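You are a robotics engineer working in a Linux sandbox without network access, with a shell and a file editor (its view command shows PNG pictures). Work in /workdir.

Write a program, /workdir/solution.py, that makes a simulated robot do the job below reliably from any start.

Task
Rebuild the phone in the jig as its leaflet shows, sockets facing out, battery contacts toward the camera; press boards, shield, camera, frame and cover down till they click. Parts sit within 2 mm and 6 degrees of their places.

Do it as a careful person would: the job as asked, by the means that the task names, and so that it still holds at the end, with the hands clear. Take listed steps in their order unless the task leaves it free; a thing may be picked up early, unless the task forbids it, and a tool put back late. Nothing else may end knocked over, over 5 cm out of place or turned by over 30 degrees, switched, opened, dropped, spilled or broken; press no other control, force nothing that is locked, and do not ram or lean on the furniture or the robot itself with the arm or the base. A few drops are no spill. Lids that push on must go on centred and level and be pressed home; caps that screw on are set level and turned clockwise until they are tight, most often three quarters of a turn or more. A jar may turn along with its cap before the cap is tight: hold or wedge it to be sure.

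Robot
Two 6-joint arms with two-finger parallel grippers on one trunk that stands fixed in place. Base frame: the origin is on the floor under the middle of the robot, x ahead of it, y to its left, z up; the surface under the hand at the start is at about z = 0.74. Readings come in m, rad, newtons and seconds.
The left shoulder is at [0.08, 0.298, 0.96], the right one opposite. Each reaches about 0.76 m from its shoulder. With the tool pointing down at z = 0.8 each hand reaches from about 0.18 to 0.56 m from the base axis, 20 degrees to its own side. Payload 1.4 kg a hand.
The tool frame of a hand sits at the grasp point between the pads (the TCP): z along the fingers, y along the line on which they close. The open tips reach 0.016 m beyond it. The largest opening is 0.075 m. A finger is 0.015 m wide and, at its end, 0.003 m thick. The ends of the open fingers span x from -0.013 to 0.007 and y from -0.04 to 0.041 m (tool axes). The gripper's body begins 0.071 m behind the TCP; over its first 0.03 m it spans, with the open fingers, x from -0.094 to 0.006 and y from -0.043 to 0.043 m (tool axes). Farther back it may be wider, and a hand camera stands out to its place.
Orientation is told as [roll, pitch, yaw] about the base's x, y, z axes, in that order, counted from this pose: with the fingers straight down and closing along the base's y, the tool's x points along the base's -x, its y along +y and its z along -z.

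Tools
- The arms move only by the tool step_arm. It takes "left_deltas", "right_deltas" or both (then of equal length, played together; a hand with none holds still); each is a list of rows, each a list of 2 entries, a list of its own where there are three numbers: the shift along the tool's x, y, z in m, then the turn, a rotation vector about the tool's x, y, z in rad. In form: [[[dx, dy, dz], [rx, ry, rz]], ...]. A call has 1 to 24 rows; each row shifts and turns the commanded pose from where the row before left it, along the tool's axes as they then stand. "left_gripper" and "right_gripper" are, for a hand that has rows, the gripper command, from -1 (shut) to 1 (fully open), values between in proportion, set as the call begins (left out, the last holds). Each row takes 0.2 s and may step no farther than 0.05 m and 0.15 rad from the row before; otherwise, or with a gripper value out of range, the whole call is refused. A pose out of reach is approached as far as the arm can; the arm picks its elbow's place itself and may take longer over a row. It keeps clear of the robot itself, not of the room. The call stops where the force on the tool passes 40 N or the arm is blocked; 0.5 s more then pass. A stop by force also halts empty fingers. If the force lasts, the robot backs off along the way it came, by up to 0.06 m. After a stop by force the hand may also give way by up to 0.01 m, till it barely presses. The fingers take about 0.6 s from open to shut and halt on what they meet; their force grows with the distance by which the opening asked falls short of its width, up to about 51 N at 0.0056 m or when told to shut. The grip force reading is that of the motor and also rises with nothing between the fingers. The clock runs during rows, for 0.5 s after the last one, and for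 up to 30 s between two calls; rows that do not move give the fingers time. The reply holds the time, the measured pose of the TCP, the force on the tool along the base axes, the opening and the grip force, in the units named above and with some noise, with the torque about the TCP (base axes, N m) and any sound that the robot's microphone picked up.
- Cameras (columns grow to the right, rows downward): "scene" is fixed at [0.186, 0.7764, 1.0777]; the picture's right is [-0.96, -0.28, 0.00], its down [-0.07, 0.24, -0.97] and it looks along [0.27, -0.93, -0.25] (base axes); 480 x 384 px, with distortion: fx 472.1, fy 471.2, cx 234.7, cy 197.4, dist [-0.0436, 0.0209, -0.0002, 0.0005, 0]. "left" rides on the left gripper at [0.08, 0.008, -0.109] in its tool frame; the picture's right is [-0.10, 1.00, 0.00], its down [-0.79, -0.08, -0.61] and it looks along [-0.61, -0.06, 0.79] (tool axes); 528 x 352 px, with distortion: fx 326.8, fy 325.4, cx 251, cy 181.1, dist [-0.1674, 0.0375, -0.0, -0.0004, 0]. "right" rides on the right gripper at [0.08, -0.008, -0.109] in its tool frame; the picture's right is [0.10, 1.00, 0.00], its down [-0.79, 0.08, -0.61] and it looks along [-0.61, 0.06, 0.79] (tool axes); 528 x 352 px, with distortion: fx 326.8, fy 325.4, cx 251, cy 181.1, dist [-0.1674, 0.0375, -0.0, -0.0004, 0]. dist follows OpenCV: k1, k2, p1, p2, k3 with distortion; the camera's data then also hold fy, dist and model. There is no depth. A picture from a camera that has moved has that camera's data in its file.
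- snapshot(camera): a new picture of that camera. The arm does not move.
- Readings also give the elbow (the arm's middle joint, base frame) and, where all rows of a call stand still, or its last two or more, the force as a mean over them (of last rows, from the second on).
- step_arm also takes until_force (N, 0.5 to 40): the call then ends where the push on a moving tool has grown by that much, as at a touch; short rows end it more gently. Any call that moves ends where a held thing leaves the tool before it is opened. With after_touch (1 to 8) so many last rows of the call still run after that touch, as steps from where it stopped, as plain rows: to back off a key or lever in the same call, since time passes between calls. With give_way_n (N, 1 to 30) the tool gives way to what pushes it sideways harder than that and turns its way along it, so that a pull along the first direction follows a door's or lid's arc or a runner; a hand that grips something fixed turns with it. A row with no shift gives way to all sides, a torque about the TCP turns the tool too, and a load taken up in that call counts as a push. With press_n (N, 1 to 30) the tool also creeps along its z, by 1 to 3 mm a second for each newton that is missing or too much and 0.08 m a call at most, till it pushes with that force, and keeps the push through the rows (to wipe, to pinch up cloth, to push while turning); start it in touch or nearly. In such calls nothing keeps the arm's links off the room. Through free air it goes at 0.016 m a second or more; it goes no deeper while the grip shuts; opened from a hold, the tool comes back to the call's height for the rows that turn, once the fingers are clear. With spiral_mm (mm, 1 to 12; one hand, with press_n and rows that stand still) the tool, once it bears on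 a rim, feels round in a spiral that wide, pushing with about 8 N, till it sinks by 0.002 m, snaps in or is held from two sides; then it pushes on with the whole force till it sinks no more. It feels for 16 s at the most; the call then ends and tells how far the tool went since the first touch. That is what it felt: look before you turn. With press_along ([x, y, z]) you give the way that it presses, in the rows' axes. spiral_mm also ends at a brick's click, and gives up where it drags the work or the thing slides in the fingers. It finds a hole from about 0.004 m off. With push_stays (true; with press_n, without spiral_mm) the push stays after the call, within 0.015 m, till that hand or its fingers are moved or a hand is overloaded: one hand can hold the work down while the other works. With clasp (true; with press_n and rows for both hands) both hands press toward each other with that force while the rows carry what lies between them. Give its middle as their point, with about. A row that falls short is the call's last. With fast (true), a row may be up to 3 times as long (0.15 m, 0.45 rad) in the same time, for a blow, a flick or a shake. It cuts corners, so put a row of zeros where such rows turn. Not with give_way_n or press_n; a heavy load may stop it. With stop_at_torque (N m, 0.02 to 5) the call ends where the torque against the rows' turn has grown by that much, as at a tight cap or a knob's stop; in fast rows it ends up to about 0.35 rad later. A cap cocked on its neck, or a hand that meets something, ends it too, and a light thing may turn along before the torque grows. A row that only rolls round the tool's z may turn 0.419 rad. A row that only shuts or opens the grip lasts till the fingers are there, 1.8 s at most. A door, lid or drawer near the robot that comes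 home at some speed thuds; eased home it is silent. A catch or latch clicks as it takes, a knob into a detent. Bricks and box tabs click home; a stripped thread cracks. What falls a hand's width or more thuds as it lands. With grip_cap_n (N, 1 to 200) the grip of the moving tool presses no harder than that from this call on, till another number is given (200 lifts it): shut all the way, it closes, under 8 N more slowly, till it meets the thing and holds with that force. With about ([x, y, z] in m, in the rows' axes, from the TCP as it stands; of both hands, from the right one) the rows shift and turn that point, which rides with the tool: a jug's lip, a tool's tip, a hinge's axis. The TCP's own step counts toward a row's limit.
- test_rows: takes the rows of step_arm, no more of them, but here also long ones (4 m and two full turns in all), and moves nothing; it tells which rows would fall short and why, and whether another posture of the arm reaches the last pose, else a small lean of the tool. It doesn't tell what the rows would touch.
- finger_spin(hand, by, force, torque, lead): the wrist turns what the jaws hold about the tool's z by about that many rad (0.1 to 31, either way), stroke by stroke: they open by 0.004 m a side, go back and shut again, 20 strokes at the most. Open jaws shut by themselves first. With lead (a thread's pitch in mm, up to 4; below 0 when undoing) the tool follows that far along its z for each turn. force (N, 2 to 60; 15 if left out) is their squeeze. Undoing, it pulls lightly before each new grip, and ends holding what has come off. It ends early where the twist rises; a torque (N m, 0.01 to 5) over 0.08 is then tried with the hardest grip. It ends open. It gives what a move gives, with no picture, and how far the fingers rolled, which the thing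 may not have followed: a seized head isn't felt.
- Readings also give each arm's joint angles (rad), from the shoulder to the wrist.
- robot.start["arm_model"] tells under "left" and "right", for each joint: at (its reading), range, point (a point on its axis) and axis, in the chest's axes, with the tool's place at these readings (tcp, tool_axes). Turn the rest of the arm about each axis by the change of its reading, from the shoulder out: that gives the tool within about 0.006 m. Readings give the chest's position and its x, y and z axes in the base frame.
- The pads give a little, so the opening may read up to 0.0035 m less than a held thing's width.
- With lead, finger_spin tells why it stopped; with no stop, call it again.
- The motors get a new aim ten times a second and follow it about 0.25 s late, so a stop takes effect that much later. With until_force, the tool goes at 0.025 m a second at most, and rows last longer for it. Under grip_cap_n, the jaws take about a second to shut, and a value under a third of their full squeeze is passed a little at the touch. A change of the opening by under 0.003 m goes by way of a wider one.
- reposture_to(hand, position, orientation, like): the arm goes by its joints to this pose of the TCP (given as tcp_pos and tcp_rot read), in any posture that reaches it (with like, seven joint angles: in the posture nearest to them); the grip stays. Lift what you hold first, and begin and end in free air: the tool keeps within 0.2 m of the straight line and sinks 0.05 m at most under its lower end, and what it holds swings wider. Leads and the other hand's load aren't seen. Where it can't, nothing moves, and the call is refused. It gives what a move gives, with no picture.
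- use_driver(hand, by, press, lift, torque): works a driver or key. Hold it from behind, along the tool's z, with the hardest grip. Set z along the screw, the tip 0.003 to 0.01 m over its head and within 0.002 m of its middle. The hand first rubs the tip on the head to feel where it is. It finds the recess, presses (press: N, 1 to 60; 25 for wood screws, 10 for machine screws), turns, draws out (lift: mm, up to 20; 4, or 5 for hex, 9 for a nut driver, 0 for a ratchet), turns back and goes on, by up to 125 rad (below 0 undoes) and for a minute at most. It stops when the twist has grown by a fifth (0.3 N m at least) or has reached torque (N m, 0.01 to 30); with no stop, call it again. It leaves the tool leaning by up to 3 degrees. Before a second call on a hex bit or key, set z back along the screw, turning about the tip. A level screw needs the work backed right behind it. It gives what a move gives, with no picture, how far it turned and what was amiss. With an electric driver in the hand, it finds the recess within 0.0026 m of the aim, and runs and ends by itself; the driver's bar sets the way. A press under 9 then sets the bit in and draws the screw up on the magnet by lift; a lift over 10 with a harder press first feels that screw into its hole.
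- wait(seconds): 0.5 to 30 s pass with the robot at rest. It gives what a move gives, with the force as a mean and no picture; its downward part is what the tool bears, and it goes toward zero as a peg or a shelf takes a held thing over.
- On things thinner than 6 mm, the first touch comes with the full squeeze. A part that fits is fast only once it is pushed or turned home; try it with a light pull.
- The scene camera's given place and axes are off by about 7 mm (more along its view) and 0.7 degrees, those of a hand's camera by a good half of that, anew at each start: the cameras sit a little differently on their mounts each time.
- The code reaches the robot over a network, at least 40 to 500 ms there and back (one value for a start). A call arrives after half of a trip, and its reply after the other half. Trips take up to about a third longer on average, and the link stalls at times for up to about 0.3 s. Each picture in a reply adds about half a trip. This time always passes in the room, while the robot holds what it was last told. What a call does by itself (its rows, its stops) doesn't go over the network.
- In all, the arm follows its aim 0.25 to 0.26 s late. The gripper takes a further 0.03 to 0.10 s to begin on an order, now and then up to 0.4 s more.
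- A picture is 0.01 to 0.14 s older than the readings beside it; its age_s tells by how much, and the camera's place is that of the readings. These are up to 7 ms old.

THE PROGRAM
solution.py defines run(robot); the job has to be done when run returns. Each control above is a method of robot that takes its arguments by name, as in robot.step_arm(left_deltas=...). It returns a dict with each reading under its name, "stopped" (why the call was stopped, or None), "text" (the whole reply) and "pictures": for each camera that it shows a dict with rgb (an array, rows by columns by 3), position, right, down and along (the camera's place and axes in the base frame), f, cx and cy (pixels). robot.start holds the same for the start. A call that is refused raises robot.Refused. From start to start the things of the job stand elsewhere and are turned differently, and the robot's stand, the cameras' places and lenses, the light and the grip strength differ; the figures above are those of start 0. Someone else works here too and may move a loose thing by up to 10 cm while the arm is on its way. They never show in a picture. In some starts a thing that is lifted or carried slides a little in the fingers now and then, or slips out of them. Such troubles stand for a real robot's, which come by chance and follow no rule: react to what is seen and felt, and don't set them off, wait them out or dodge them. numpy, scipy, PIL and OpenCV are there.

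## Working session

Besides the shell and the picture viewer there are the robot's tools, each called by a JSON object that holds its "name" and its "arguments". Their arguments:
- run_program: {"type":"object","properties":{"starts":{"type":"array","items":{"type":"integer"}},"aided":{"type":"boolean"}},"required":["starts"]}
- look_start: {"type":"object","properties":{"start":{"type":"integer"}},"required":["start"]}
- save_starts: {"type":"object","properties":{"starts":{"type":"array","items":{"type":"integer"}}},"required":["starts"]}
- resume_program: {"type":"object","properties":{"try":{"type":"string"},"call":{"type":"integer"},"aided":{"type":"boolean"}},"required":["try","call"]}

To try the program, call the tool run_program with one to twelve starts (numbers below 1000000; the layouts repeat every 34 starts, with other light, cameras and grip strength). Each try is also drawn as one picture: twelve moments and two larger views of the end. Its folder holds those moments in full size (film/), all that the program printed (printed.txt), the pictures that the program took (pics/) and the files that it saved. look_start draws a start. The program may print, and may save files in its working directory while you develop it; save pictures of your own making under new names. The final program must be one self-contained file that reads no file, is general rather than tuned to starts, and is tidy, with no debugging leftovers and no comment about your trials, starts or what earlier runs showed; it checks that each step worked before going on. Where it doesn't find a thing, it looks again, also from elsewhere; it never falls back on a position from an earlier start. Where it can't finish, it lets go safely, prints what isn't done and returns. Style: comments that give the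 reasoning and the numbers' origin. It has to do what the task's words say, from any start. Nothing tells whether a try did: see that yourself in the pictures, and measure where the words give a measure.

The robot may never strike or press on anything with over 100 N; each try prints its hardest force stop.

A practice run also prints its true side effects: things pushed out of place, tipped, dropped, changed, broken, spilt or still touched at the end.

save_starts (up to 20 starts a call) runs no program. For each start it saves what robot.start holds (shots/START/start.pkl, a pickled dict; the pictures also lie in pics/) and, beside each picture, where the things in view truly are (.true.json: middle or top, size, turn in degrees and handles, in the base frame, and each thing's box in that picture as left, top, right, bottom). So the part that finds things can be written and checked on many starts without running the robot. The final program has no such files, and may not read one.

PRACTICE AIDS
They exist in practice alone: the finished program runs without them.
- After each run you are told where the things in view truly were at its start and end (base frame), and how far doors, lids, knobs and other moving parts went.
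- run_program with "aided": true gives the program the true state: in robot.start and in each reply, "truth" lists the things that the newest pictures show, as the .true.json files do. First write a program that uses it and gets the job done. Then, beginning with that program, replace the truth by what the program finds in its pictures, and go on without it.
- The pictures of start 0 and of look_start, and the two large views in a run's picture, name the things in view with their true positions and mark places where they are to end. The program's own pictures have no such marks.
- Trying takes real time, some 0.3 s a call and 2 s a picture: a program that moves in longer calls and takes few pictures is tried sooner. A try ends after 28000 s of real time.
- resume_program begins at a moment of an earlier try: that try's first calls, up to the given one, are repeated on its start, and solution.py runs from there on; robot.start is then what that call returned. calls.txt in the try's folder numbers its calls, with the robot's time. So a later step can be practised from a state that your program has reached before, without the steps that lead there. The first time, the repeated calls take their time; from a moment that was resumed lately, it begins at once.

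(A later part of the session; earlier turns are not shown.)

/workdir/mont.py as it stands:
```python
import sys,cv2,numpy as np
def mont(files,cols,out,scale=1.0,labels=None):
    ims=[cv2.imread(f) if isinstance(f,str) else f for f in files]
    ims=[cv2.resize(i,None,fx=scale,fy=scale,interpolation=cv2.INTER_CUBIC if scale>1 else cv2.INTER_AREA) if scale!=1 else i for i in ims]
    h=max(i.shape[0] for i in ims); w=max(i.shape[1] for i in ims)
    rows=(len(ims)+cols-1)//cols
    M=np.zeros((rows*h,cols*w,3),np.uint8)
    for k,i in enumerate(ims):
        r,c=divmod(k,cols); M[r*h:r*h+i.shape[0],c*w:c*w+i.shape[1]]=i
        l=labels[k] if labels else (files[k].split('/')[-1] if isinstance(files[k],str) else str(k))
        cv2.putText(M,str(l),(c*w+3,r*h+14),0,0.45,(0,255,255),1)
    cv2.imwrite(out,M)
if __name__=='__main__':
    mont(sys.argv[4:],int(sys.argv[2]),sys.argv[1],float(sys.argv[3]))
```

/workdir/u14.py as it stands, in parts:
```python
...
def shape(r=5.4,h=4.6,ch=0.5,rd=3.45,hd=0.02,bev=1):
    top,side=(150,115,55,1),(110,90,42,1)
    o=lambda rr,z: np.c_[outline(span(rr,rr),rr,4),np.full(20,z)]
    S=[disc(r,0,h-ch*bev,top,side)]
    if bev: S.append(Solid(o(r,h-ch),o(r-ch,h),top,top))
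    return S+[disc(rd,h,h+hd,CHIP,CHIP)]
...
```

{"name": "run_program", "arguments": {"starts": [252,253,254,255,256,257,258,259,260,261,262,281]}}

```text
start 252: the program ran to its end; ended at 831 s after 711 calls; force stops 0; side effects: none; picture: runs/081_start252/film.png
truly, at the start (base frame, m): blue earphone socket middle [0.454, 0.184, 0.756], turned -62.0 degrees; round gold buzzer motor middle [0.499, 0.099, 0.756], turned -62.0 degrees; black ringer speaker middle [0.45, 0.094, 0.756], turned -62.0 degrees; slim black battery middle [0.407, -0.221, 0.757], turned 8.0 degrees; teal logic board middle [0.506, 0.201, 0.756], turned -62.0 degrees; silver shield cover middle [0.558, 0.138, 0.753], turned -62.0 degrees; square camera module middle [0.476, 0.142, 0.758], turned -62.0 degrees; green port board middle [0.42, 0.15, 0.756], turned -62.0 degrees; white middle frame middle [0.502, -0.161, 0.755], turned -82.0 degrees; red back cover middle [0.513, -0.253, 0.755], turned -82.0 degrees; white parts board middle [0.492, 0.141, 0.747], turned -62.0 degrees; cracked display middle [0.503, 0.353, 0.756], turned -90.0 degrees; black spares board middle [0.503, 0.353, 0.747], turned -90.0 degrees; grey parts board middle [0.482, -0.211, 0.749], turned -82.0 degrees; stripped grey chassis middle [0.573, -0.052, 0.767], turned -90.0 degrees; red scrap tray middle [0.628, 0.338, 0.75], turned -90.0 degrees
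truly, at the end (base frame, m): blue earphone socket middle [0.619, -0.034, 0.77], turned -89.0 degrees; round gold buzzer motor middle [0.619, -0.069, 0.77], turned -90.0 degrees; slim black battery middle [0.557, -0.048, 0.77], turned -90.0 degrees; teal logic board middle [0.582, -0.052, 0.77], turned -90.0 degrees; silver shield cover middle [0.596, -0.041, 0.771], turned -89.0 degrees; square camera module middle [0.619, -0.052, 0.771], turned -89.0 degrees; green port board middle [0.525, -0.042, 0.77], turned -90.0 degrees; white middle frame middle [0.573, -0.052, 0.77], turned -90.0 degrees; red back cover middle [0.573, -0.052, 0.773], turned -90.0 degrees; cracked display middle [0.503, 0.353, 0.756], turned -90.0 degrees; black spares board middle [0.503, 0.353, 0.747], turned -90.0 degrees; grey parts board middle [0.482, -0.211, 0.749], turned -82.0 degrees; white parts board middle [0.493, 0.141, 0.747], turned -62.0 degrees
The logic board has clicked in.
The shield has clicked in.
The buzzer lies 0.2 mm and 6.9 degrees off its place.
The camera has clicked in.
The buzzer lies 0.3 mm and 6.9 degrees off its place.
The buzzer lies 0.6 mm and 0.8 degrees off its place.
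The earphone socket lies 0.4 mm and 0.2 degrees off its place.
The port board has clicked in.
The speaker lies 0.2 mm and 0.5 degrees off its place.
The frame has clicked in.
The battery lies 0.2 mm and 0.9 degrees off its place.
The cover has clicked in.
The phone is rebuilt.

start 253: the program ran to its end; ended at 822 s after 797 calls; force stops 0; side effects: none; picture: runs/081_start253/film.png
truly, at the start (base frame, m): blue earphone socket middle [0.465, 0.313, 0.756], turned -81.0 degrees; round gold buzzer motor middle [0.481, 0.219, 0.756], turned -81.0 degrees; black ringer speaker middle [0.432, 0.229, 0.756], turned -81.0 degrees; slim black battery middle [0.483, -0.062, 0.757], turned 7.0 degrees; teal logic board middle [0.519, 0.312, 0.756], turned -81.0 degrees; silver shield cover middle [0.549, 0.236, 0.753], turned -81.0 degrees; square camera module middle [0.473, 0.266, 0.758], turned -81.0 degrees; green port board middle [0.422, 0.292, 0.756], turned -81.0 degrees; white middle frame middle [0.579, -0.003, 0.755], turned -83.0 degrees; red back cover middle [0.589, -0.094, 0.755], turned -83.0 degrees; white parts board middle [0.488, 0.26, 0.747], turned -81.0 degrees; grey parts board middle [0.558, -0.052, 0.749], turned -83.0 degrees; cracked display middle [0.503, 0.503, 0.756], turned -90.0 degrees; black spares board middle [0.503, 0.503, 0.747], turned -90.0 degrees; stripped grey chassis middle [0.573, 0.098, 0.767], turned -90.0 degrees
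truly, at the end (base frame, m): black ringer speaker middle [0.525, 0.084, 0.77], turned -90.0 degrees; slim black battery middle [0.557, 0.102, 0.77], turned -90.0 degrees; teal logic board middle [0.582, 0.098, 0.77], turned -90.0 degrees; square camera module middle [0.619, 0.098, 0.771], turned -90.0 degrees; white middle frame middle [0.573, 0.098, 0.77], turned -90.0 degrees; red back cover middle [0.573, 0.098, 0.773], turned -90.0 degrees; white parts board middle [0.488, 0.26, 0.747], turned -81.0 degrees; cracked display middle [0.503, 0.503, 0.756], turned -90.0 degrees; black spares board middle [0.503, 0.503, 0.747], turned -90.0 degrees
The logic board has clicked in.
The shield has clicked in.
The shield has popped out.
The shield has clicked in.
The buzzer lies 0.8 mm and 6.8 degrees off its place.
The camera has clicked in.
The buzzer lies 0.8 mm and 6.8 degrees off its place.
The buzzer lies 0.1 mm and 6.4 degrees off its place.
The buzzer lies 0.2 mm and 6.5 degrees off its place.
The earphone socket lies 0.4 mm and 0.4 degrees off its place.
The port board has clicked in.
The speaker lies 0.5 mm and 0.1 degrees off its place.
The frame has clicked in.
The battery lies 0.5 mm and 1.6 degrees off its place.
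The cover has clicked in.
The phone is rebuilt.

start 254: the program ran to its end; ended at 1104 s after 999 calls; force stops 0; side effects: none; picture: runs/081_start254/film.png
truly, at the start (base frame, m): blue earphone socket middle [0.446, 0.203, 0.756], turned -102.0 degrees; round gold buzzer motor middle [0.426, 0.11, 0.756], turned -102.0 degrees; black ringer speaker middle [0.385, 0.137, 0.756], turned -102.0 degrees; slim black battery middle [0.356, -0.185, 0.757], turned -13.0 degrees; teal logic board middle [0.496, 0.183, 0.756], turned -102.0 degrees; silver shield cover middle [0.496, 0.101, 0.753], turned -102.0 degrees; square camera module middle [0.436, 0.156, 0.758], turned -102.0 degrees; green port board middle [0.398, 0.199, 0.756], turned -102.0 degrees; white middle frame middle [0.467, -0.163, 0.755], turned -103.0 degrees; red back cover middle [0.444, -0.253, 0.755], turned -103.0 degrees; cracked display middle [0.453, 0.353, 0.756], turned -90.0 degrees; black spares board middle [0.453, 0.353, 0.747], turned -90.0 degrees; white parts board middle [0.448, 0.146, 0.747], turned -102.0 degrees; grey parts board middle [0.43, -0.202, 0.749], turned -103.0 degrees; white key mat middle [0.484, 0.488, 0.778], turned -90.0 degrees; stripped grey chassis middle [0.523, -0.052, 0.767], turned -90.0 degrees
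truly, at the end (base frame, m): blue earphone socket middle [0.548, -0.032, 0.77], turned -83.0 degrees; round gold buzzer motor middle [0.552, -0.067, 0.77], turned -96.0 degrees; black ringer speaker middle [0.458, -0.075, 0.772], turned -83.0 degrees; slim black battery middle [0.356, -0.185, 0.757], turned -13.0 degrees; teal logic board middle [0.513, -0.054, 0.772], turned -83.0 degrees; silver shield cover middle [0.526, -0.042, 0.772], turned -83.0 degrees; square camera module middle [0.55, -0.05, 0.772], turned -83.0 degrees; green port board middle [0.455, -0.051, 0.772], turned -83.0 degrees; white middle frame middle [0.523, -0.053, 0.773], turned -83.0 degrees; red back cover middle [0.444, -0.253, 0.755], turned -103.0 degrees; cracked display middle [0.453, 0.353, 0.756], turned -90.0 degrees; black spares board middle [0.453, 0.353, 0.747], turned -90.0 degrees; grey parts board middle [0.43, -0.202, 0.749], turned -103.0 degrees; white parts board middle [0.448, 0.146, 0.747], turned -102.0 degrees; orange front cover middle [0.508, 0.488, 0.776], turned -90.0 degrees; green keypad phone body middle [0.508, 0.488, 0.771], turned -90.0 degrees
The logic board has clicked in.
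The shield has clicked in.
The buzzer lies 0.3 mm and 0.7 degrees off its place.
The camera has clicked in.
The buzzer lies 0.1 mm and 6.4 degrees off its place.
The buzzer lies 0.7 mm and 0.3 degrees off its place.
the earphone socket does not go in there
the earphone socket does not go in there
The earphone socket lies 0.3 mm and 2.3 degrees off its place.
The port board has clicked in.
The speaker lies 0.5 mm and 0.2 degrees off its place.
the frame is not in its place
the jig was not where it was expected
stopped in row 1 (right hand): the held thing left the tool; the commanded pose is now the measured one
the frame is not in its place
the jig was not where it was expected
the frame does not go on
the frame is not in its place
the frame does not get into its place
Not in the phone: frame, battery, cover

start 255: the program ran to its end; ended at 818 s after 775 calls; force stops 0; side effects: none; picture: runs/081_start255/film.png
truly, at the start (base frame, m): blue earphone socket middle [0.465, 0.287, 0.756], turned -100.0 degrees; round gold buzzer motor middle [0.448, 0.192, 0.756], turned -100.0 degrees; black ringer speaker middle [0.406, 0.218, 0.756], turned -100.0 degrees; slim black battery middle [0.42, -0.136, 0.757], turned 14.0 degrees; teal logic board middle [0.516, 0.267, 0.756], turned -100.0 degrees; silver shield cover middle [0.518, 0.186, 0.753], turned -100.0 degrees; square camera module middle [0.456, 0.239, 0.758], turned -100.0 degrees; green port board middle [0.417, 0.281, 0.756], turned -100.0 degrees; white middle frame middle [0.51, -0.067, 0.755], turned -76.0 degrees; red back cover middle [0.529, -0.157, 0.755], turned -76.0 degrees; white parts board middle [0.469, 0.229, 0.747], turned -100.0 degrees; cracked display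 middle [0.453, 0.453, 0.756], turned -90.0 degrees; black spares board middle [0.453, 0.453, 0.747], turned -90.0 degrees; grey parts board middle [0.494, -0.118, 0.749], turned -76.0 degrees; stripped grey chassis middle [0.523, 0.048, 0.767], turned -90.0 degrees; red scrap tray middle [0.578, 0.438, 0.75], turned -90.0 degrees
truly, at the end (base frame, m): blue earphone socket middle [0.569, 0.065, 0.77], turned -90.0 degrees; round gold buzzer motor middle [0.569, 0.031, 0.77], turned -90.0 degrees; black ringer speaker middle [0.475, 0.034, 0.77], turned -90.0 degrees; slim black battery middle [0.507, 0.052, 0.77], turned -90.0 degrees; teal logic board middle [0.532, 0.048, 0.77], turned -90.0 degrees; silver shield cover middle [0.546, 0.059, 0.771], turned -92.0 degrees; green port board middle [0.475, 0.058, 0.77], turned -90.0 degrees; white middle frame middle [0.523, 0.048, 0.77], turned -90.0 degrees; red back cover middle [0.523, 0.048, 0.773], turned -90.0 degrees; cracked display middle [0.453, 0.453, 0.756], turned -90.0 degrees; black spares board middle [0.453, 0.453, 0.747], turned -90.0 degrees; white parts board middle [0.469, 0.229, 0.747], turned -100.0 degrees; grey parts board middle [0.494, -0.118, 0.749], turned -76.0 degrees; red scrap tray middle [0.578, 0.438, 0.75], turned -90.0 degrees
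The logic board has clicked in.
the shield does not come to rest over its place
The shield has clicked in.
The buzzer lies 0.3 mm and 6.8 degrees off its place.
The camera has clicked in.
The buzzer lies 0.2 mm and 6.4 degrees off its place.
The buzzer lies 0.6 mm and 0.4 degrees off its place.
The earphone socket lies 0.4 mm and 0.4 degrees off its place.
The port board has clicked in.
The speaker lies 0.5 mm and 0.4 degrees off its place.
The frame has clicked in.
The battery lies 0.5 mm and 0.4 degrees off its place.
The cover has clicked in.
The phone is rebuilt.

start 256: the program ran to its end; ended at 768 s after 731 calls; force stops 0; side effects: none; picture: runs/081_start256/film.png
truly, at the start (base frame, m): blue earphone socket middle [0.572, 0.221, 0.756], turned -117.0 degrees; round gold buzzer motor middle [0.528, 0.136, 0.756], turned -117.0 degrees; black ringer speaker middle [0.495, 0.173, 0.756], turned -117.0 degrees; slim black battery middle [0.445, -0.223, 0.757], turned 12.0 degrees; teal logic board middle [0.615, 0.188, 0.756], turned -117.0 degrees; silver shield cover middle [0.593, 0.109, 0.753], turned -117.0 degrees; square camera module middle [0.55, 0.178, 0.758], turned -117.0 degrees; green port board middle [0.524, 0.23, 0.756], turned -117.0 degrees; white middle frame middle [0.536, -0.156, 0.755], turned -78.0 degrees; red back cover middle [0.554, -0.246, 0.755], turned -78.0 degrees; cracked display middle [0.453, 0.403, 0.756], turned -90.0 degrees; black spares board middle [0.453, 0.403, 0.747], turned -90.0 degrees; white parts board middle [0.558, 0.165, 0.747], turned -117.0 degrees; stripped grey chassis middle [0.523, -0.002, 0.767], turned -90.0 degrees; red scrap tray middle [0.578, 0.388, 0.75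], turned -90.0 degrees; grey parts board middle [0.519, -0.207, 0.749], turned -78.0 degrees
truly, at the end (base frame, m): blue earphone socket middle [0.569, 0.015, 0.77], turned -90.0 degrees; round gold buzzer motor middle [0.569, -0.019, 0.77], turned -97.0 degrees; black ringer speaker middle [0.475, -0.016, 0.77], turned -90.0 degrees; slim black battery middle [0.507, 0.002, 0.77], turned -90.0 degrees; teal logic board middle [0.532, -0.002, 0.77], turned -90.0 degrees; silver shield cover middle [0.546, 0.009, 0.771], turned -91.0 degrees; green port board middle [0.475, 0.008, 0.77], turned -90.0 degrees; white middle frame middle [0.523, -0.002, 0.77], turned -90.0 degrees; red back cover middle [0.523, -0.002, 0.773], turned -90.0 degrees; grey parts board middle [0.519, -0.207, 0.749], turned -78.0 degrees; red scrap tray middle [0.578, 0.388, 0.75], turned -90.0 degrees
The logic board has clicked in.
The shield has clicked in.
The buzzer lies 0.2 mm and 6.5 degrees off its place.
The camera has clicked in.
The buzzer lies 0.1 mm and 6.5 degrees off its place.
The buzzer lies 0.3 mm and 0.0 degrees off its place.
The earphone socket lies 0.2 mm and 0.5 degrees off its place.
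The port board has clicked in.
The speaker lies 0.4 mm and 0.2 degrees off its place.
The frame has clicked in.
The battery lies 0.9 mm and 1.8 degrees off its place.
The cover has clicked in.
The phone is rebuilt.

start 257: the program ran to its end; ended at 727 s after 696 calls; force stops 0; side effects: none; picture: runs/081_start257/film.png
truly, at the start (base frame, m): blue earphone socket middle [0.49, 0.281, 0.756], turned -109.0 degrees; round gold buzzer motor middle [0.458, 0.19, 0.756], turned -109.0 degrees; black ringer speaker middle [0.421, 0.222, 0.756], turned -109.0 degrees; slim black battery middle [0.454, -0.132, 0.757], turned 9.0 degrees; teal logic board middle [0.537, 0.254, 0.756], turned -109.0 degrees; silver shield cover middle [0.526, 0.173, 0.753], turned -109.0 degrees; square camera module middle [0.474, 0.236, 0.758], turned -109.0 degrees; green port board middle [0.442, 0.283, 0.756], turned -109.0 degrees; white middle frame middle [0.549, -0.071, 0.755], turned -81.0 degrees; red back cover middle [0.561, -0.162, 0.755], turned -81.0 degrees; white parts board middle [0.485, 0.223, 0.747], turned -109.0 degrees; cracked display middle [0.453, 0.453, 0.756], turned -90.0 degrees; black spares board middle [0.453, 0.453, 0.747], turned -90.0 degrees; stripped grey chassis middle [0.523, 0.048, 0.767], turned -90.0 degrees; red scrap tray middle [0.578, 0.438, 0.75], turned -90.0 degrees; grey parts board middle [0.529, -0.121, 0.749], turned -81.0 degrees
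truly, at the end (base frame, m): blue earphone socket middle [0.569, 0.065, 0.77], turned -90.0 degrees; round gold buzzer motor middle [0.569, 0.031, 0.77], turned -90.0 degrees; black ringer speaker middle [0.474, 0.034, 0.77], turned -90.0 degrees; slim black battery middle [0.507, 0.052, 0.77], turned -90.0 degrees; teal logic board middle [0.532, 0.048, 0.77], turned -90.0 degrees; silver shield cover middle [0.546, 0.059, 0.771], turned -90.0 degrees; square camera module middle [0.569, 0.048, 0.771], turned -90.0 degrees; green port board middle [0.475, 0.058, 0.77], turned -90.0 degrees; white middle frame middle [0.523, 0.048, 0.77], turned -90.0 degrees; red back cover middle [0.523, 0.048, 0.773], turned -90.0 degrees; white parts board middle [0.485, 0.223, 0.747], turned -109.0 degrees; red scrap tray middle [0.578, 0.438, 0.75], turned -90.0 degrees; grey parts board middle [0.529, -0.121, 0.749], turned -81.0 degrees
The logic board has clicked in.
The shield has clicked in.
The buzzer lies 0.3 mm and 0.4 degrees off its place.
The camera has clicked in.
The buzzer lies 0.2 mm and 0.5 degrees off its place.
The buzzer lies 0.5 mm and 0.7 degrees off its place.
The earphone socket lies 0.6 mm and 0.3 degrees off its place.
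The port board has clicked in.
the speaker does not go in there
The speaker lies 0.4 mm and 0.2 degrees off its place.
The frame has clicked in.
The battery lies 0.4 mm and 0.9 degrees off its place.
The cover has clicked in.
The phone is rebuilt.

start 258: the program ran to its end; ended at 1071 s after 826 calls; force stops 0; side effects: none; picture: runs/081_start258/film.png
truly, at the start (base frame, m): blue earphone socket middle [0.518, 0.094, 0.756], turned -94.0 degrees; round gold buzzer motor middle [0.511, -0.002, 0.756], turned -94.0 degrees; black ringer speaker middle [0.466, 0.02, 0.756], turned -94.0 degrees; slim black battery middle [0.373, -0.304, 0.757], turned 4.0 degrees; teal logic board middle [0.571, 0.08, 0.756], turned -94.0 degrees; silver shield cover middle [0.581, -0.001, 0.753], turned -94.0 degrees; square camera module middle [0.515, 0.046, 0.758], turned -94.0 degrees; green port board middle [0.471, 0.084, 0.756], turned -94.0 degrees; white middle frame middle [0.472, -0.251, 0.755], turned -86.0 degrees; red back cover middle [0.477, -0.343, 0.755], turned -86.0 degrees; cracked display middle [0.453, 0.303, 0.756], turned -90.0 degrees; black spares board middle [0.453, 0.303, 0.747], turned -90.0 degrees; white parts board middle [0.528, 0.037, 0.747], turned -94.0 degrees; stripped grey chassis middle [0.523, -0.102, 0.767], turned -90.0 degrees; red scrap tray middle [0.578, 0.288, 0.75], turned -90.0 degrees; grey parts board middle [0.448, -0.298, 0.749], turned -86.0 degrees
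truly, at the end (base frame, m): blue earphone socket middle [0.569, -0.085, 0.77], turned -90.0 degrees; round gold buzzer motor middle [0.569, -0.119, 0.77], turned -97.0 degrees; black ringer speaker middle [0.475, -0.116, 0.77], turned -90.0 degrees; slim black battery middle [0.507, -0.098, 0.77], turned -90.0 degrees; teal logic board middle [0.532, -0.102, 0.77], turned -90.0 degrees; silver shield cover middle [0.546, -0.091, 0.771], turned -85.0 degrees; square camera module middle [0.569, -0.102, 0.771], turned -90.0 degrees; green port board middle [0.475, -0.092, 0.77], turned -89.0 degrees; white middle frame middle [0.523, -0.102, 0.77], turned -90.0 degrees; red back cover middle [0.523, -0.102, 0.773], turned -90.0 degrees; cracked display middle [0.453, 0.303, 0.756], turned -90.0 degrees; grey parts board middle [0.448, -0.298, 0.749], turned -86.0 degrees; black spares board middle [0.453, 0.303, 0.747], turned -90.0 degrees; white key mat middle [0.484, 0.438, 0.778], turned -90.0 degrees; orange front cover middle [0.508, 0.438, 0.776], turned -90.0 degrees; green keypad phone body middle [0.508, 0.438, 0.771], turned -90.0 degrees
The logic board has clicked in.
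The shield has clicked in.
The buzzer lies 0.5 mm and 6.4 degrees off its place.
The camera has clicked in.
The buzzer lies 0.2 mm and 6.6 degrees off its place.
The buzzer lies 0.4 mm and 0.6 degrees off its place.
The earphone socket lies 0.0 mm and 0.3 degrees off its place.
The port board has clicked in.
The speaker lies 0.5 mm and 0.3 degrees off its place.
The frame has clicked in.
The battery lies 0.4 mm and 1.4 degrees off its place.
stopped in row 1 (right hand): the held thing left the tool; the commanded pose is now the measured one
The cover has clicked in.
The phone is rebuilt.

start 259: the program ran to its end; ended at 882 s after 887 calls; force stops 0; side effects: none; picture: runs/081_start259/film.png
truly, at the start (base frame, m): blue earphone socket middle [0.498, 0.278, 0.756], turned -77.0 degrees; round gold buzzer motor middle [0.519, 0.185, 0.756], turned -77.0 degrees; black ringer speaker middle [0.47, 0.192, 0.756], turned -77.0 degrees; slim black battery middle [0.451, -0.143, 0.757], turned 22.0 degrees; teal logic board middle [0.553, 0.28, 0.756], turned -77.0 degrees; silver shield cover middle [0.586, 0.206, 0.753], turned -77.0 degrees; square camera module middle [0.509, 0.232, 0.758], turned -77.0 degrees; green port board middle [0.457, 0.255, 0.756], turned -77.0 degrees; white middle frame middle [0.53, -0.062, 0.755], turned -68.0 degrees; red back cover middle [0.562, -0.148, 0.755], turned -68.0 degrees; white parts board middle [0.524, 0.227, 0.747], turned -77.0 degrees; cracked display middle [0.553, 0.453, 0.756], turned -90.0 degrees; black spares board middle [0.553, 0.453, 0.747], turned -90.0 degrees; stripped grey chassis middle [0.623, 0.048, 0.767], turned -90.0 degrees; grey parts board middle [0.522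, -0.115, 0.749], turned -68.0 degrees
truly, at the end (base frame, m): teal logic board middle [0.632, 0.048, 0.77], turned -90.0 degrees; square camera module middle [0.669, 0.048, 0.771], turned -89.0 degrees; white middle frame middle [0.623, 0.048, 0.77], turned -90.0 degrees; red back cover middle [0.623, 0.048, 0.773], turned -90.0 degrees; white parts board middle [0.524, 0.227, 0.747], turned -77.0 degrees; cracked display middle [0.553, 0.453, 0.756], turned -90.0 degrees; black spares board middle [0.553, 0.453, 0.747], turned -90.0 degrees; grey parts board middle [0.522, -0.115, 0.749], turned -68.0 degrees
The logic board has clicked in.
The shield has clicked in.
The buzzer lies 0.1 mm and 6.6 degrees off its place.
The camera has clicked in.
The buzzer lies 0.1 mm and 6.6 degrees off its place.
The buzzer lies 0.7 mm and 0.1 degrees off its place.
The earphone socket lies 0.3 mm and 0.4 degrees off its place.
The port board has clicked in.
The speaker lies 0.5 mm and 0.4 degrees off its place.
The frame has clicked in.
The battery lies 1.3 mm and 1.0 degrees off its place.
The cover has clicked in.
The phone is rebuilt.

start 260: the program ran to its end; ended at 772 s after 622 calls; force stops 0; side effects: none; picture: runs/081_start260/film.png
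truly, at the start (base frame, m): blue earphone socket middle [0.44, 0.225, 0.756], turned -85.0 degrees; round gold buzzer motor middle [0.448, 0.129, 0.756], turned -85.0 degrees; black ringer speaker middle [0.4, 0.143, 0.756], turned -85.0 degrees; slim black battery middle [0.357, -0.171, 0.757], turned 7.0 degrees; teal logic board middle [0.494, 0.219, 0.756], turned -85.0 degrees; silver shield cover middle [0.517, 0.141, 0.753], turned -85.0 degrees; square camera module middle [0.444, 0.177, 0.758], turned -85.0 degrees; green port board middle [0.395, 0.207, 0.756], turned -85.0 degrees; white middle frame middle [0.454, -0.113, 0.755], turned -83.0 degrees; red back cover middle [0.463, -0.204, 0.755], turned -83.0 degrees; grey parts board middle [0.432, -0.162, 0.749], turned -83.0 degrees; stripped grey chassis middle [0.523, -0.002, 0.767], turned -90.0 degrees; white parts board middle [0.458, 0.17, 0.747], turned -85.0 degrees; cracked display middle [0.453, 0.403, 0.756], turned -90.0 degrees; black spares board middle [0.453, 0.403, 0.747], turned -90.0 degrees
truly, at the end (base frame, m): blue earphone socket middle [0.569, 0.015, 0.77], turned -91.0 degrees; round gold buzzer motor middle [0.569, -0.019, 0.77], turned -109.0 degrees; black ringer speaker middle [0.475, -0.016, 0.77], turned -90.0 degrees; slim black battery middle [0.507, 0.002, 0.77], turned -90.0 degrees; teal logic board middle [0.532, -0.002, 0.77], turned -90.0 degrees; silver shield cover middle [0.546, 0.009, 0.771], turned -90.0 degrees; green port board middle [0.475, 0.008, 0.77], turned -90.0 degrees; white middle frame middle [0.523, -0.002, 0.77], turned -90.0 degrees; red back cover middle [0.523, -0.002, 0.773], turned -90.0 degrees; cracked display middle [0.453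, 0.403, 0.756], turned -90.0 degrees; black spares board middle [0.453, 0.403, 0.747], turned -90.0 degrees; grey parts board middle [0.432, -0.162, 0.749], turned -83.0 degrees; white parts board middle [0.458, 0.17, 0.747], turned -85.0 degrees; red scrap tray middle [0.578, 0.388, 0.75], turned -90.0 degrees
The logic board has clicked in.
The shield has clicked in.
no good hold of the buzzer
The buzzer lies 0.2 mm and 0.8 degrees off its place.
The camera has clicked in.
The buzzer lies 0.1 mm and 0.7 degrees off its place.
The buzzer lies 0.6 mm and 0.4 degrees off its place.
The earphone socket lies 0.2 mm and 0.2 degrees off its place.
The port board has clicked in.
The speaker lies 0.4 mm and 0.3 degrees off its place.
The frame has clicked in.
The battery lies 0.6 mm and 1.2 degrees off its place.
The cover has clicked in.
The phone is rebuilt.

start 261: the program ran to its end; ended at 942 s after 758 calls; force stops 0; side effects: none; picture: runs/081_start261/film.png
truly, at the start (base frame, m): blue earphone socket middle [0.429, 0.221, 0.756], turned -84.0 degrees; round gold buzzer motor middle [0.438, 0.126, 0.756], turned -84.0 degrees; black ringer speaker middle [0.391, 0.139, 0.756], turned -84.0 degrees; slim black battery middle [0.437, -0.151, 0.757], turned -19.0 degrees; teal logic board middle [0.483, 0.217, 0.756], turned -84.0 degrees; silver shield cover middle [0.507, 0.139, 0.753], turned -84.0 degrees; square camera module middle [0.433, 0.174, 0.758], turned -84.0 degrees; green port board middle [0.384, 0.203, 0.756], turned -84.0 degrees; white middle frame middle [0.549, -0.141, 0.755], turned -109.0 degrees; red back cover middle [0.517, -0.228, 0.755], turned -109.0 degrees; white parts board middle [0.448, 0.167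, 0.747], turned -84.0 degrees; cracked display middle [0.453, 0.403, 0.756], turned -90.0 degrees; black spares board middle [0.453, 0.403, 0.747], turned -90.0 degrees; red scrap tray middle [0.578, 0.388, 0.75], turned -90.0 degrees; stripped grey chassis middle [0.523, -0.002, 0.767], turned -90.0 degrees; white key mat middle [0.484, 0.538, 0.778], turned -90.0 degrees
truly, at the end (base frame, m): blue earphone socket middle [0.569, 0.016, 0.77], turned -90.0 degrees; round gold buzzer motor middle [0.569, -0.019, 0.77], turned -90.0 degrees; black ringer speaker middle [0.475, -0.016, 0.77], turned -90.0 degrees; slim black battery middle [0.507, 0.003, 0.77], turned -90.0 degrees; teal logic board middle [0.532, -0.002, 0.77], turned -90.0 degrees; silver shield cover middle [0.546, 0.009, 0.771], turned -89.0 degrees; green port board middle [0.475, 0.009, 0.77], turned -90.0 degrees; white middle frame middle [0.523, -0.002, 0.77], turned -90.0 degrees; red back cover middle [0.523, -0.002, 0.773], turned -90.0 degrees; cracked display middle [0.453, 0.403, 0.756], turned -90.0 degrees; black spares board middle [0.453, 0.403, 0.747], turned -90.0 degrees; white parts board middle [0.448, 0.167, 0.747], turned -84.0 degrees; white key mat middle [0.484, 0.538, 0.778], turned -90.0 degrees; orange front cover middle [0.508, 0.538, 0.776], turned -90.0 degrees; green keypad phone body middle [0.508, 0.538, 0.771], turned -90.0 degrees; grey parts board middle [0.508, -0.176, 0.749], turned -109.0 degrees
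The logic board has clicked in.
The shield has clicked in.
The buzzer lies 0.2 mm and 0.5 degrees off its place.
The camera has clicked in.
The buzzer lies 0.1 mm and 6.3 degrees off its place.
The buzzer lies 0.6 mm and 0.3 degrees off its place.
The earphone socket lies 0.2 mm and 0.4 degrees off its place.
The port board has clicked in.
The speaker lies 0.2 mm and 0.4 degrees off its place.
The frame has clicked in.
The battery lies 0.3 mm and 1.5 degrees off its place.
The cover has clicked in.
The phone is rebuilt.

start 262: the program ran to its end; ended at 917 s after 791 calls; force stops 0; side effects: none; picture: runs/081_start262/film.png
truly, at the start (base frame, m): blue earphone socket middle [0.435, 0.295, 0.756], turned -79.0 degrees; round gold buzzer motor middle [0.453, 0.201, 0.756], turned -79.0 degrees; black ringer speaker middle [0.405, 0.21, 0.756], turned -79.0 degrees; slim black battery middle [0.317, -0.137, 0.757], turned 16.0 degrees; teal logic board middle [0.49, 0.296, 0.756], turned -79.0 degrees; silver shield cover middle [0.521, 0.22, 0.753], turned -79.0 degrees; square camera module middle [0.444, 0.248, 0.758], turned -79.0 degrees; green port board middle [0.393, 0.273, 0.756], turned -79.0 degrees; white middle frame middle [0.404, -0.065, 0.755], turned -74.0 degrees; red back cover middle [0.427, -0.154, 0.755], turned -74.0 degrees; grey parts board middle [0.39, -0.116, 0.749], turned -74.0 degrees; white parts board middle [0.46, 0.243, 0.747], turned -79.0 degrees; stripped grey chassis middle [0.523, 0.048, 0.767], turned -90.0 degrees; cracked display middle [0.453, 0.453, 0.756], turned -90.0 degrees; black spares board middle [0.453, 0.453, 0.747], turned -90.0 degrees; red scrap tray middle [0.578, 0.438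, 0.75], turned -90.0 degrees
truly, at the end (base frame, m): black ringer speaker middle [0.475, 0.034, 0.77], turned -90.0 degrees; slim black battery middle [0.507, 0.052, 0.77], turned -89.0 degrees; teal logic board middle [0.532, 0.048, 0.77], turned -90.0 degrees; square camera module middle [0.569, 0.048, 0.771], turned -90.0 degrees; white middle frame middle [0.523, 0.048, 0.77], turned -90.0 degrees; red back cover middle [0.523, 0.048, 0.773], turned -90.0 degrees; cracked display middle [0.453, 0.453, 0.756], turned -90.0 degrees; black spares board middle [0.453, 0.453, 0.747], turned -90.0 degrees; white parts board middle [0.46, 0.243, 0.747], turned -79.0 degrees; grey parts board middle [0.39, -0.116, 0.749], turned -74.0 degrees; red scrap tray middle [0.578, 0.438, 0.75], turned -90.0 degrees
The logic board has clicked in.
The shield has clicked in.
The buzzer lies 0.1 mm and 6.5 degrees off its place.
The camera has clicked in.
The buzzer lies 0.1 mm and 6.4 degrees off its place.
The buzzer lies 0.5 mm and 0.4 degrees off its place.
The earphone socket lies 0.1 mm and 0.4 degrees off its place.
The port board has clicked in.
The speaker lies 0.4 mm and 0.3 degrees off its place.
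the frame does not go on
The frame has clicked in.
The battery lies 1.1 mm and 1.8 degrees off its place.
The cover has clicked in.
The phone is rebuilt.

start 281: the program ran to its end; ended at 1260 s after 1245 calls; force stops 0; side effects: none; picture: runs/081_start281/film.png
truly, at the start (base frame, m): blue earphone socket middle [0.536, 0.137, 0.756], turned -104.0 degrees; black ringer speaker middle [0.472, 0.072, 0.756], turned -104.0 degrees; slim black battery middle [0.431, -0.288, 0.757], turned 3.0 degrees; teal logic board middle [0.585, 0.114, 0.756], turned -104.0 degrees; silver shield cover middle [0.582, 0.032, 0.753], turned -104.0 degrees; square camera module middle [0.524, 0.09, 0.758], turned -104.0 degrees; green port board middle [0.488, 0.134, 0.756], turned -104.0 degrees; white middle frame middle [0.532, -0.237, 0.755], turned -87.0 degrees; red back cover middle [0.534, -0.329, 0.755], turned -87.0 degrees; cracked display middle [0.453, 0.303, 0.756], turned -90.0 degrees; black spares board middle [0.453, 0.303, 0.747], turned -90.0 degrees; stripped grey chassis middle [0.523, -0.102, 0.767], turned -90.0 degrees; white parts board middle [0.536, 0.079, 0.747], turned -104.0 degrees; grey parts board middle [0.507, -0.284, 0.749], turned -87.0 degrees; red scrap tray middle [0.578, 0.288, 0.75], turned -90.0 degrees; white key mat middle [0.484, 0.438, 0.778], turned -90.0 degrees
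truly, at the end (base frame, m): round gold buzzer motor middle [0.569, -0.119, 0.77], turned -77.0 degrees; slim black battery middle [0.507, -0.097, 0.77], turned -90.0 degrees; teal logic board middle [0.532, -0.101, 0.77], turned -90.0 degrees; silver shield cover middle [0.546, -0.091, 0.771], turned -90.0 degrees; square camera module middle [0.569, -0.102, 0.771], turned -90.0 degrees; green port board middle [0.475, -0.091, 0.77], turned -90.0 degrees; white middle frame middle [0.523, -0.102, 0.77], turned -90.0 degrees; red back cover middle [0.523, -0.102, 0.773], turned -90.0 degrees; cracked display middle [0.453, 0.303, 0.756], turned -90.0 degrees; black spares board middle [0.453, 0.303, 0.747], turned -90.0 degrees; white key mat middle [0.484, 0.438, 0.778], turned -90.0 degrees; orange front cover middle [0.508, 0.438, 0.776], turned -90.0 degrees; green keypad phone body middle [0.508, 0.438, 0.771], turned -90.0 degrees; new display middle [0.532, 0.438, 0.776], turned -90.0 degrees; grey parts board middle [0.507, -0.284, 0.749], turned -87.0 degrees; red scrap tray middle [0.578, 0.288, 0.75], turned -90.0 degrees
the fingers do not come to rest at the logic board
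no good hold of the logic board
the fingers do not come to rest at the logic board
The logic board has clicked in.
The shield has clicked in.
The buzzer lies 0.2 mm and 0.4 degrees off its place.
The camera has clicked in.
The buzzer lies 0.2 mm and 0.6 degrees off its place.
no good hold of the earphone socket
The buzzer lies 0.5 mm and 0.7 degrees off its place.
The earphone socket lies 0.2 mm and 0.5 degrees off its place.
The port board has clicked in.
The speaker lies 0.4 mm and 0.4 degrees off its place.
The frame has clicked in.
The battery lies 0.2 mm and 1.0 degrees off its place.
The cover has clicked in.
The phone is rebuilt.
```

```bash
cd /workdir; cmp solution.py runs/081_start281/solution.py && echo same; grep -n -i -E "open\(|pickle|debug|trial|truth|imwrite|np\.save|devh" solution.py | head -5; python3 - <<'E'
import cv2,glob,numpy as np
from mont import mont
ims=[];names=[]
def add(f,n):
    a=cv2.imread(f); h,w=a.shape[:2]
    ims.append(a[int(h*.35):int(h*.95),int(w*.25):int(w*.85)]);names.append(n)
for s in list(range(252,263))+[281]:
    add(sorted(glob.glob(f'/workdir/runs/081_start{s}/film/*.png'))[-1],str(s))
for f in sorted(glob.glob('/workdir/runs/081_start254/film/*.png'))[-5:-1]: add(f,'254 '+f.split('_')[-1][:-4])
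mont(ims,4,'/workdir/v/m.png',400/ims[0].shape[1],names)
E
```

```text
same
```

View /workdir/v/m.png

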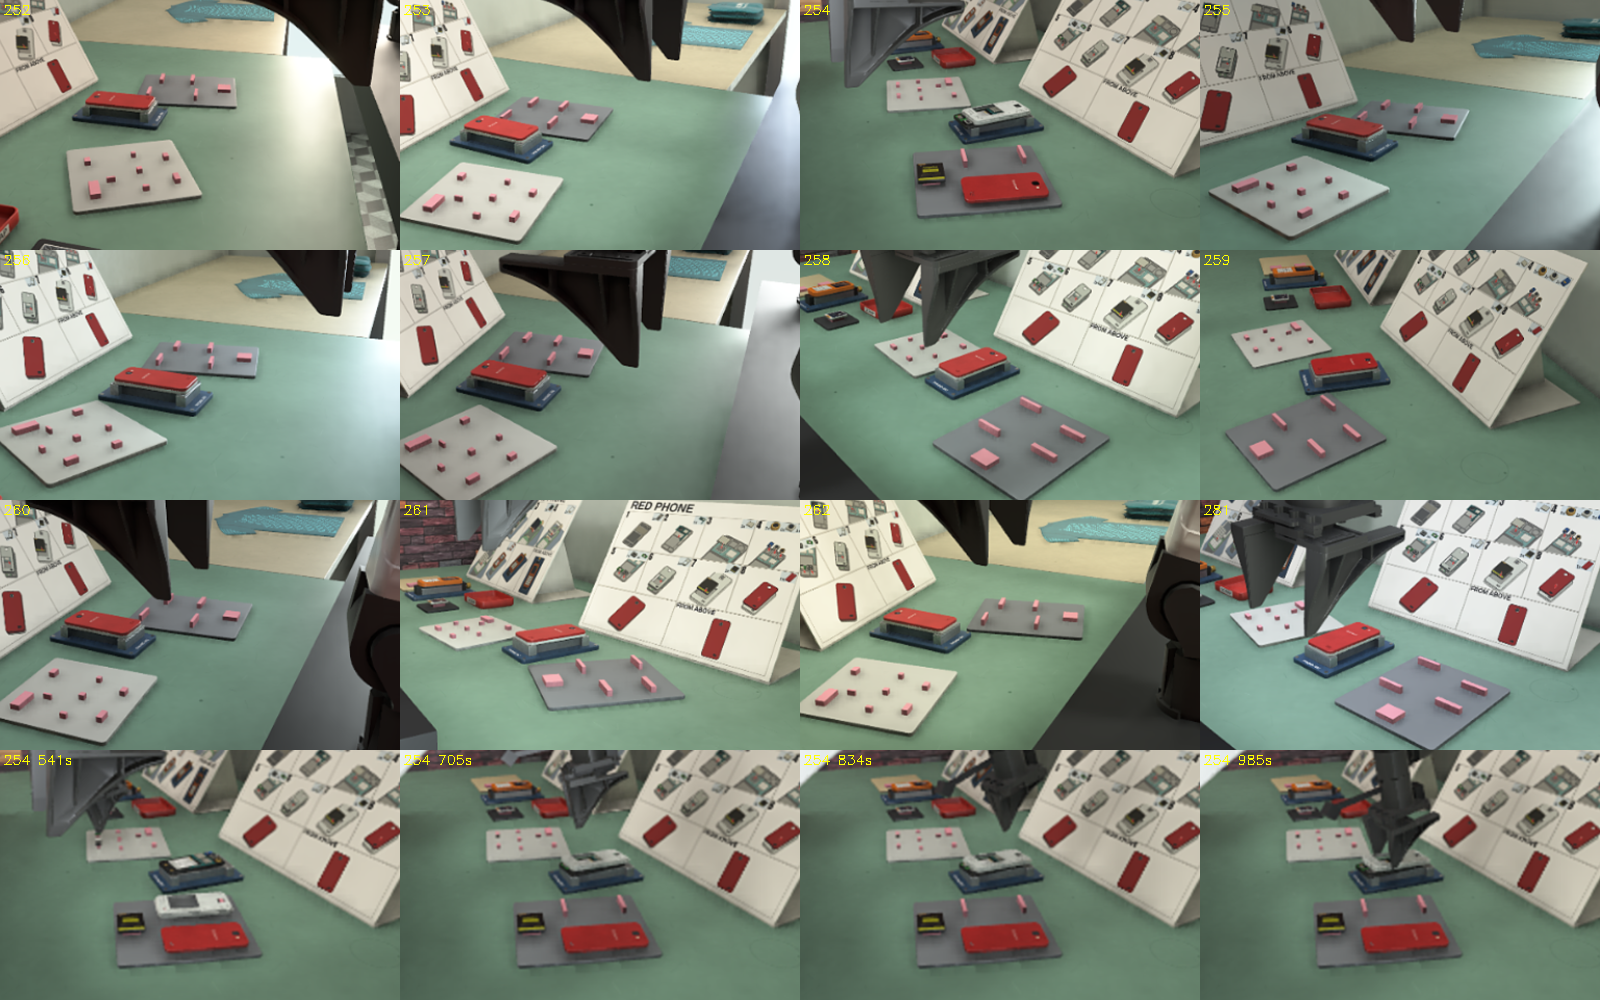

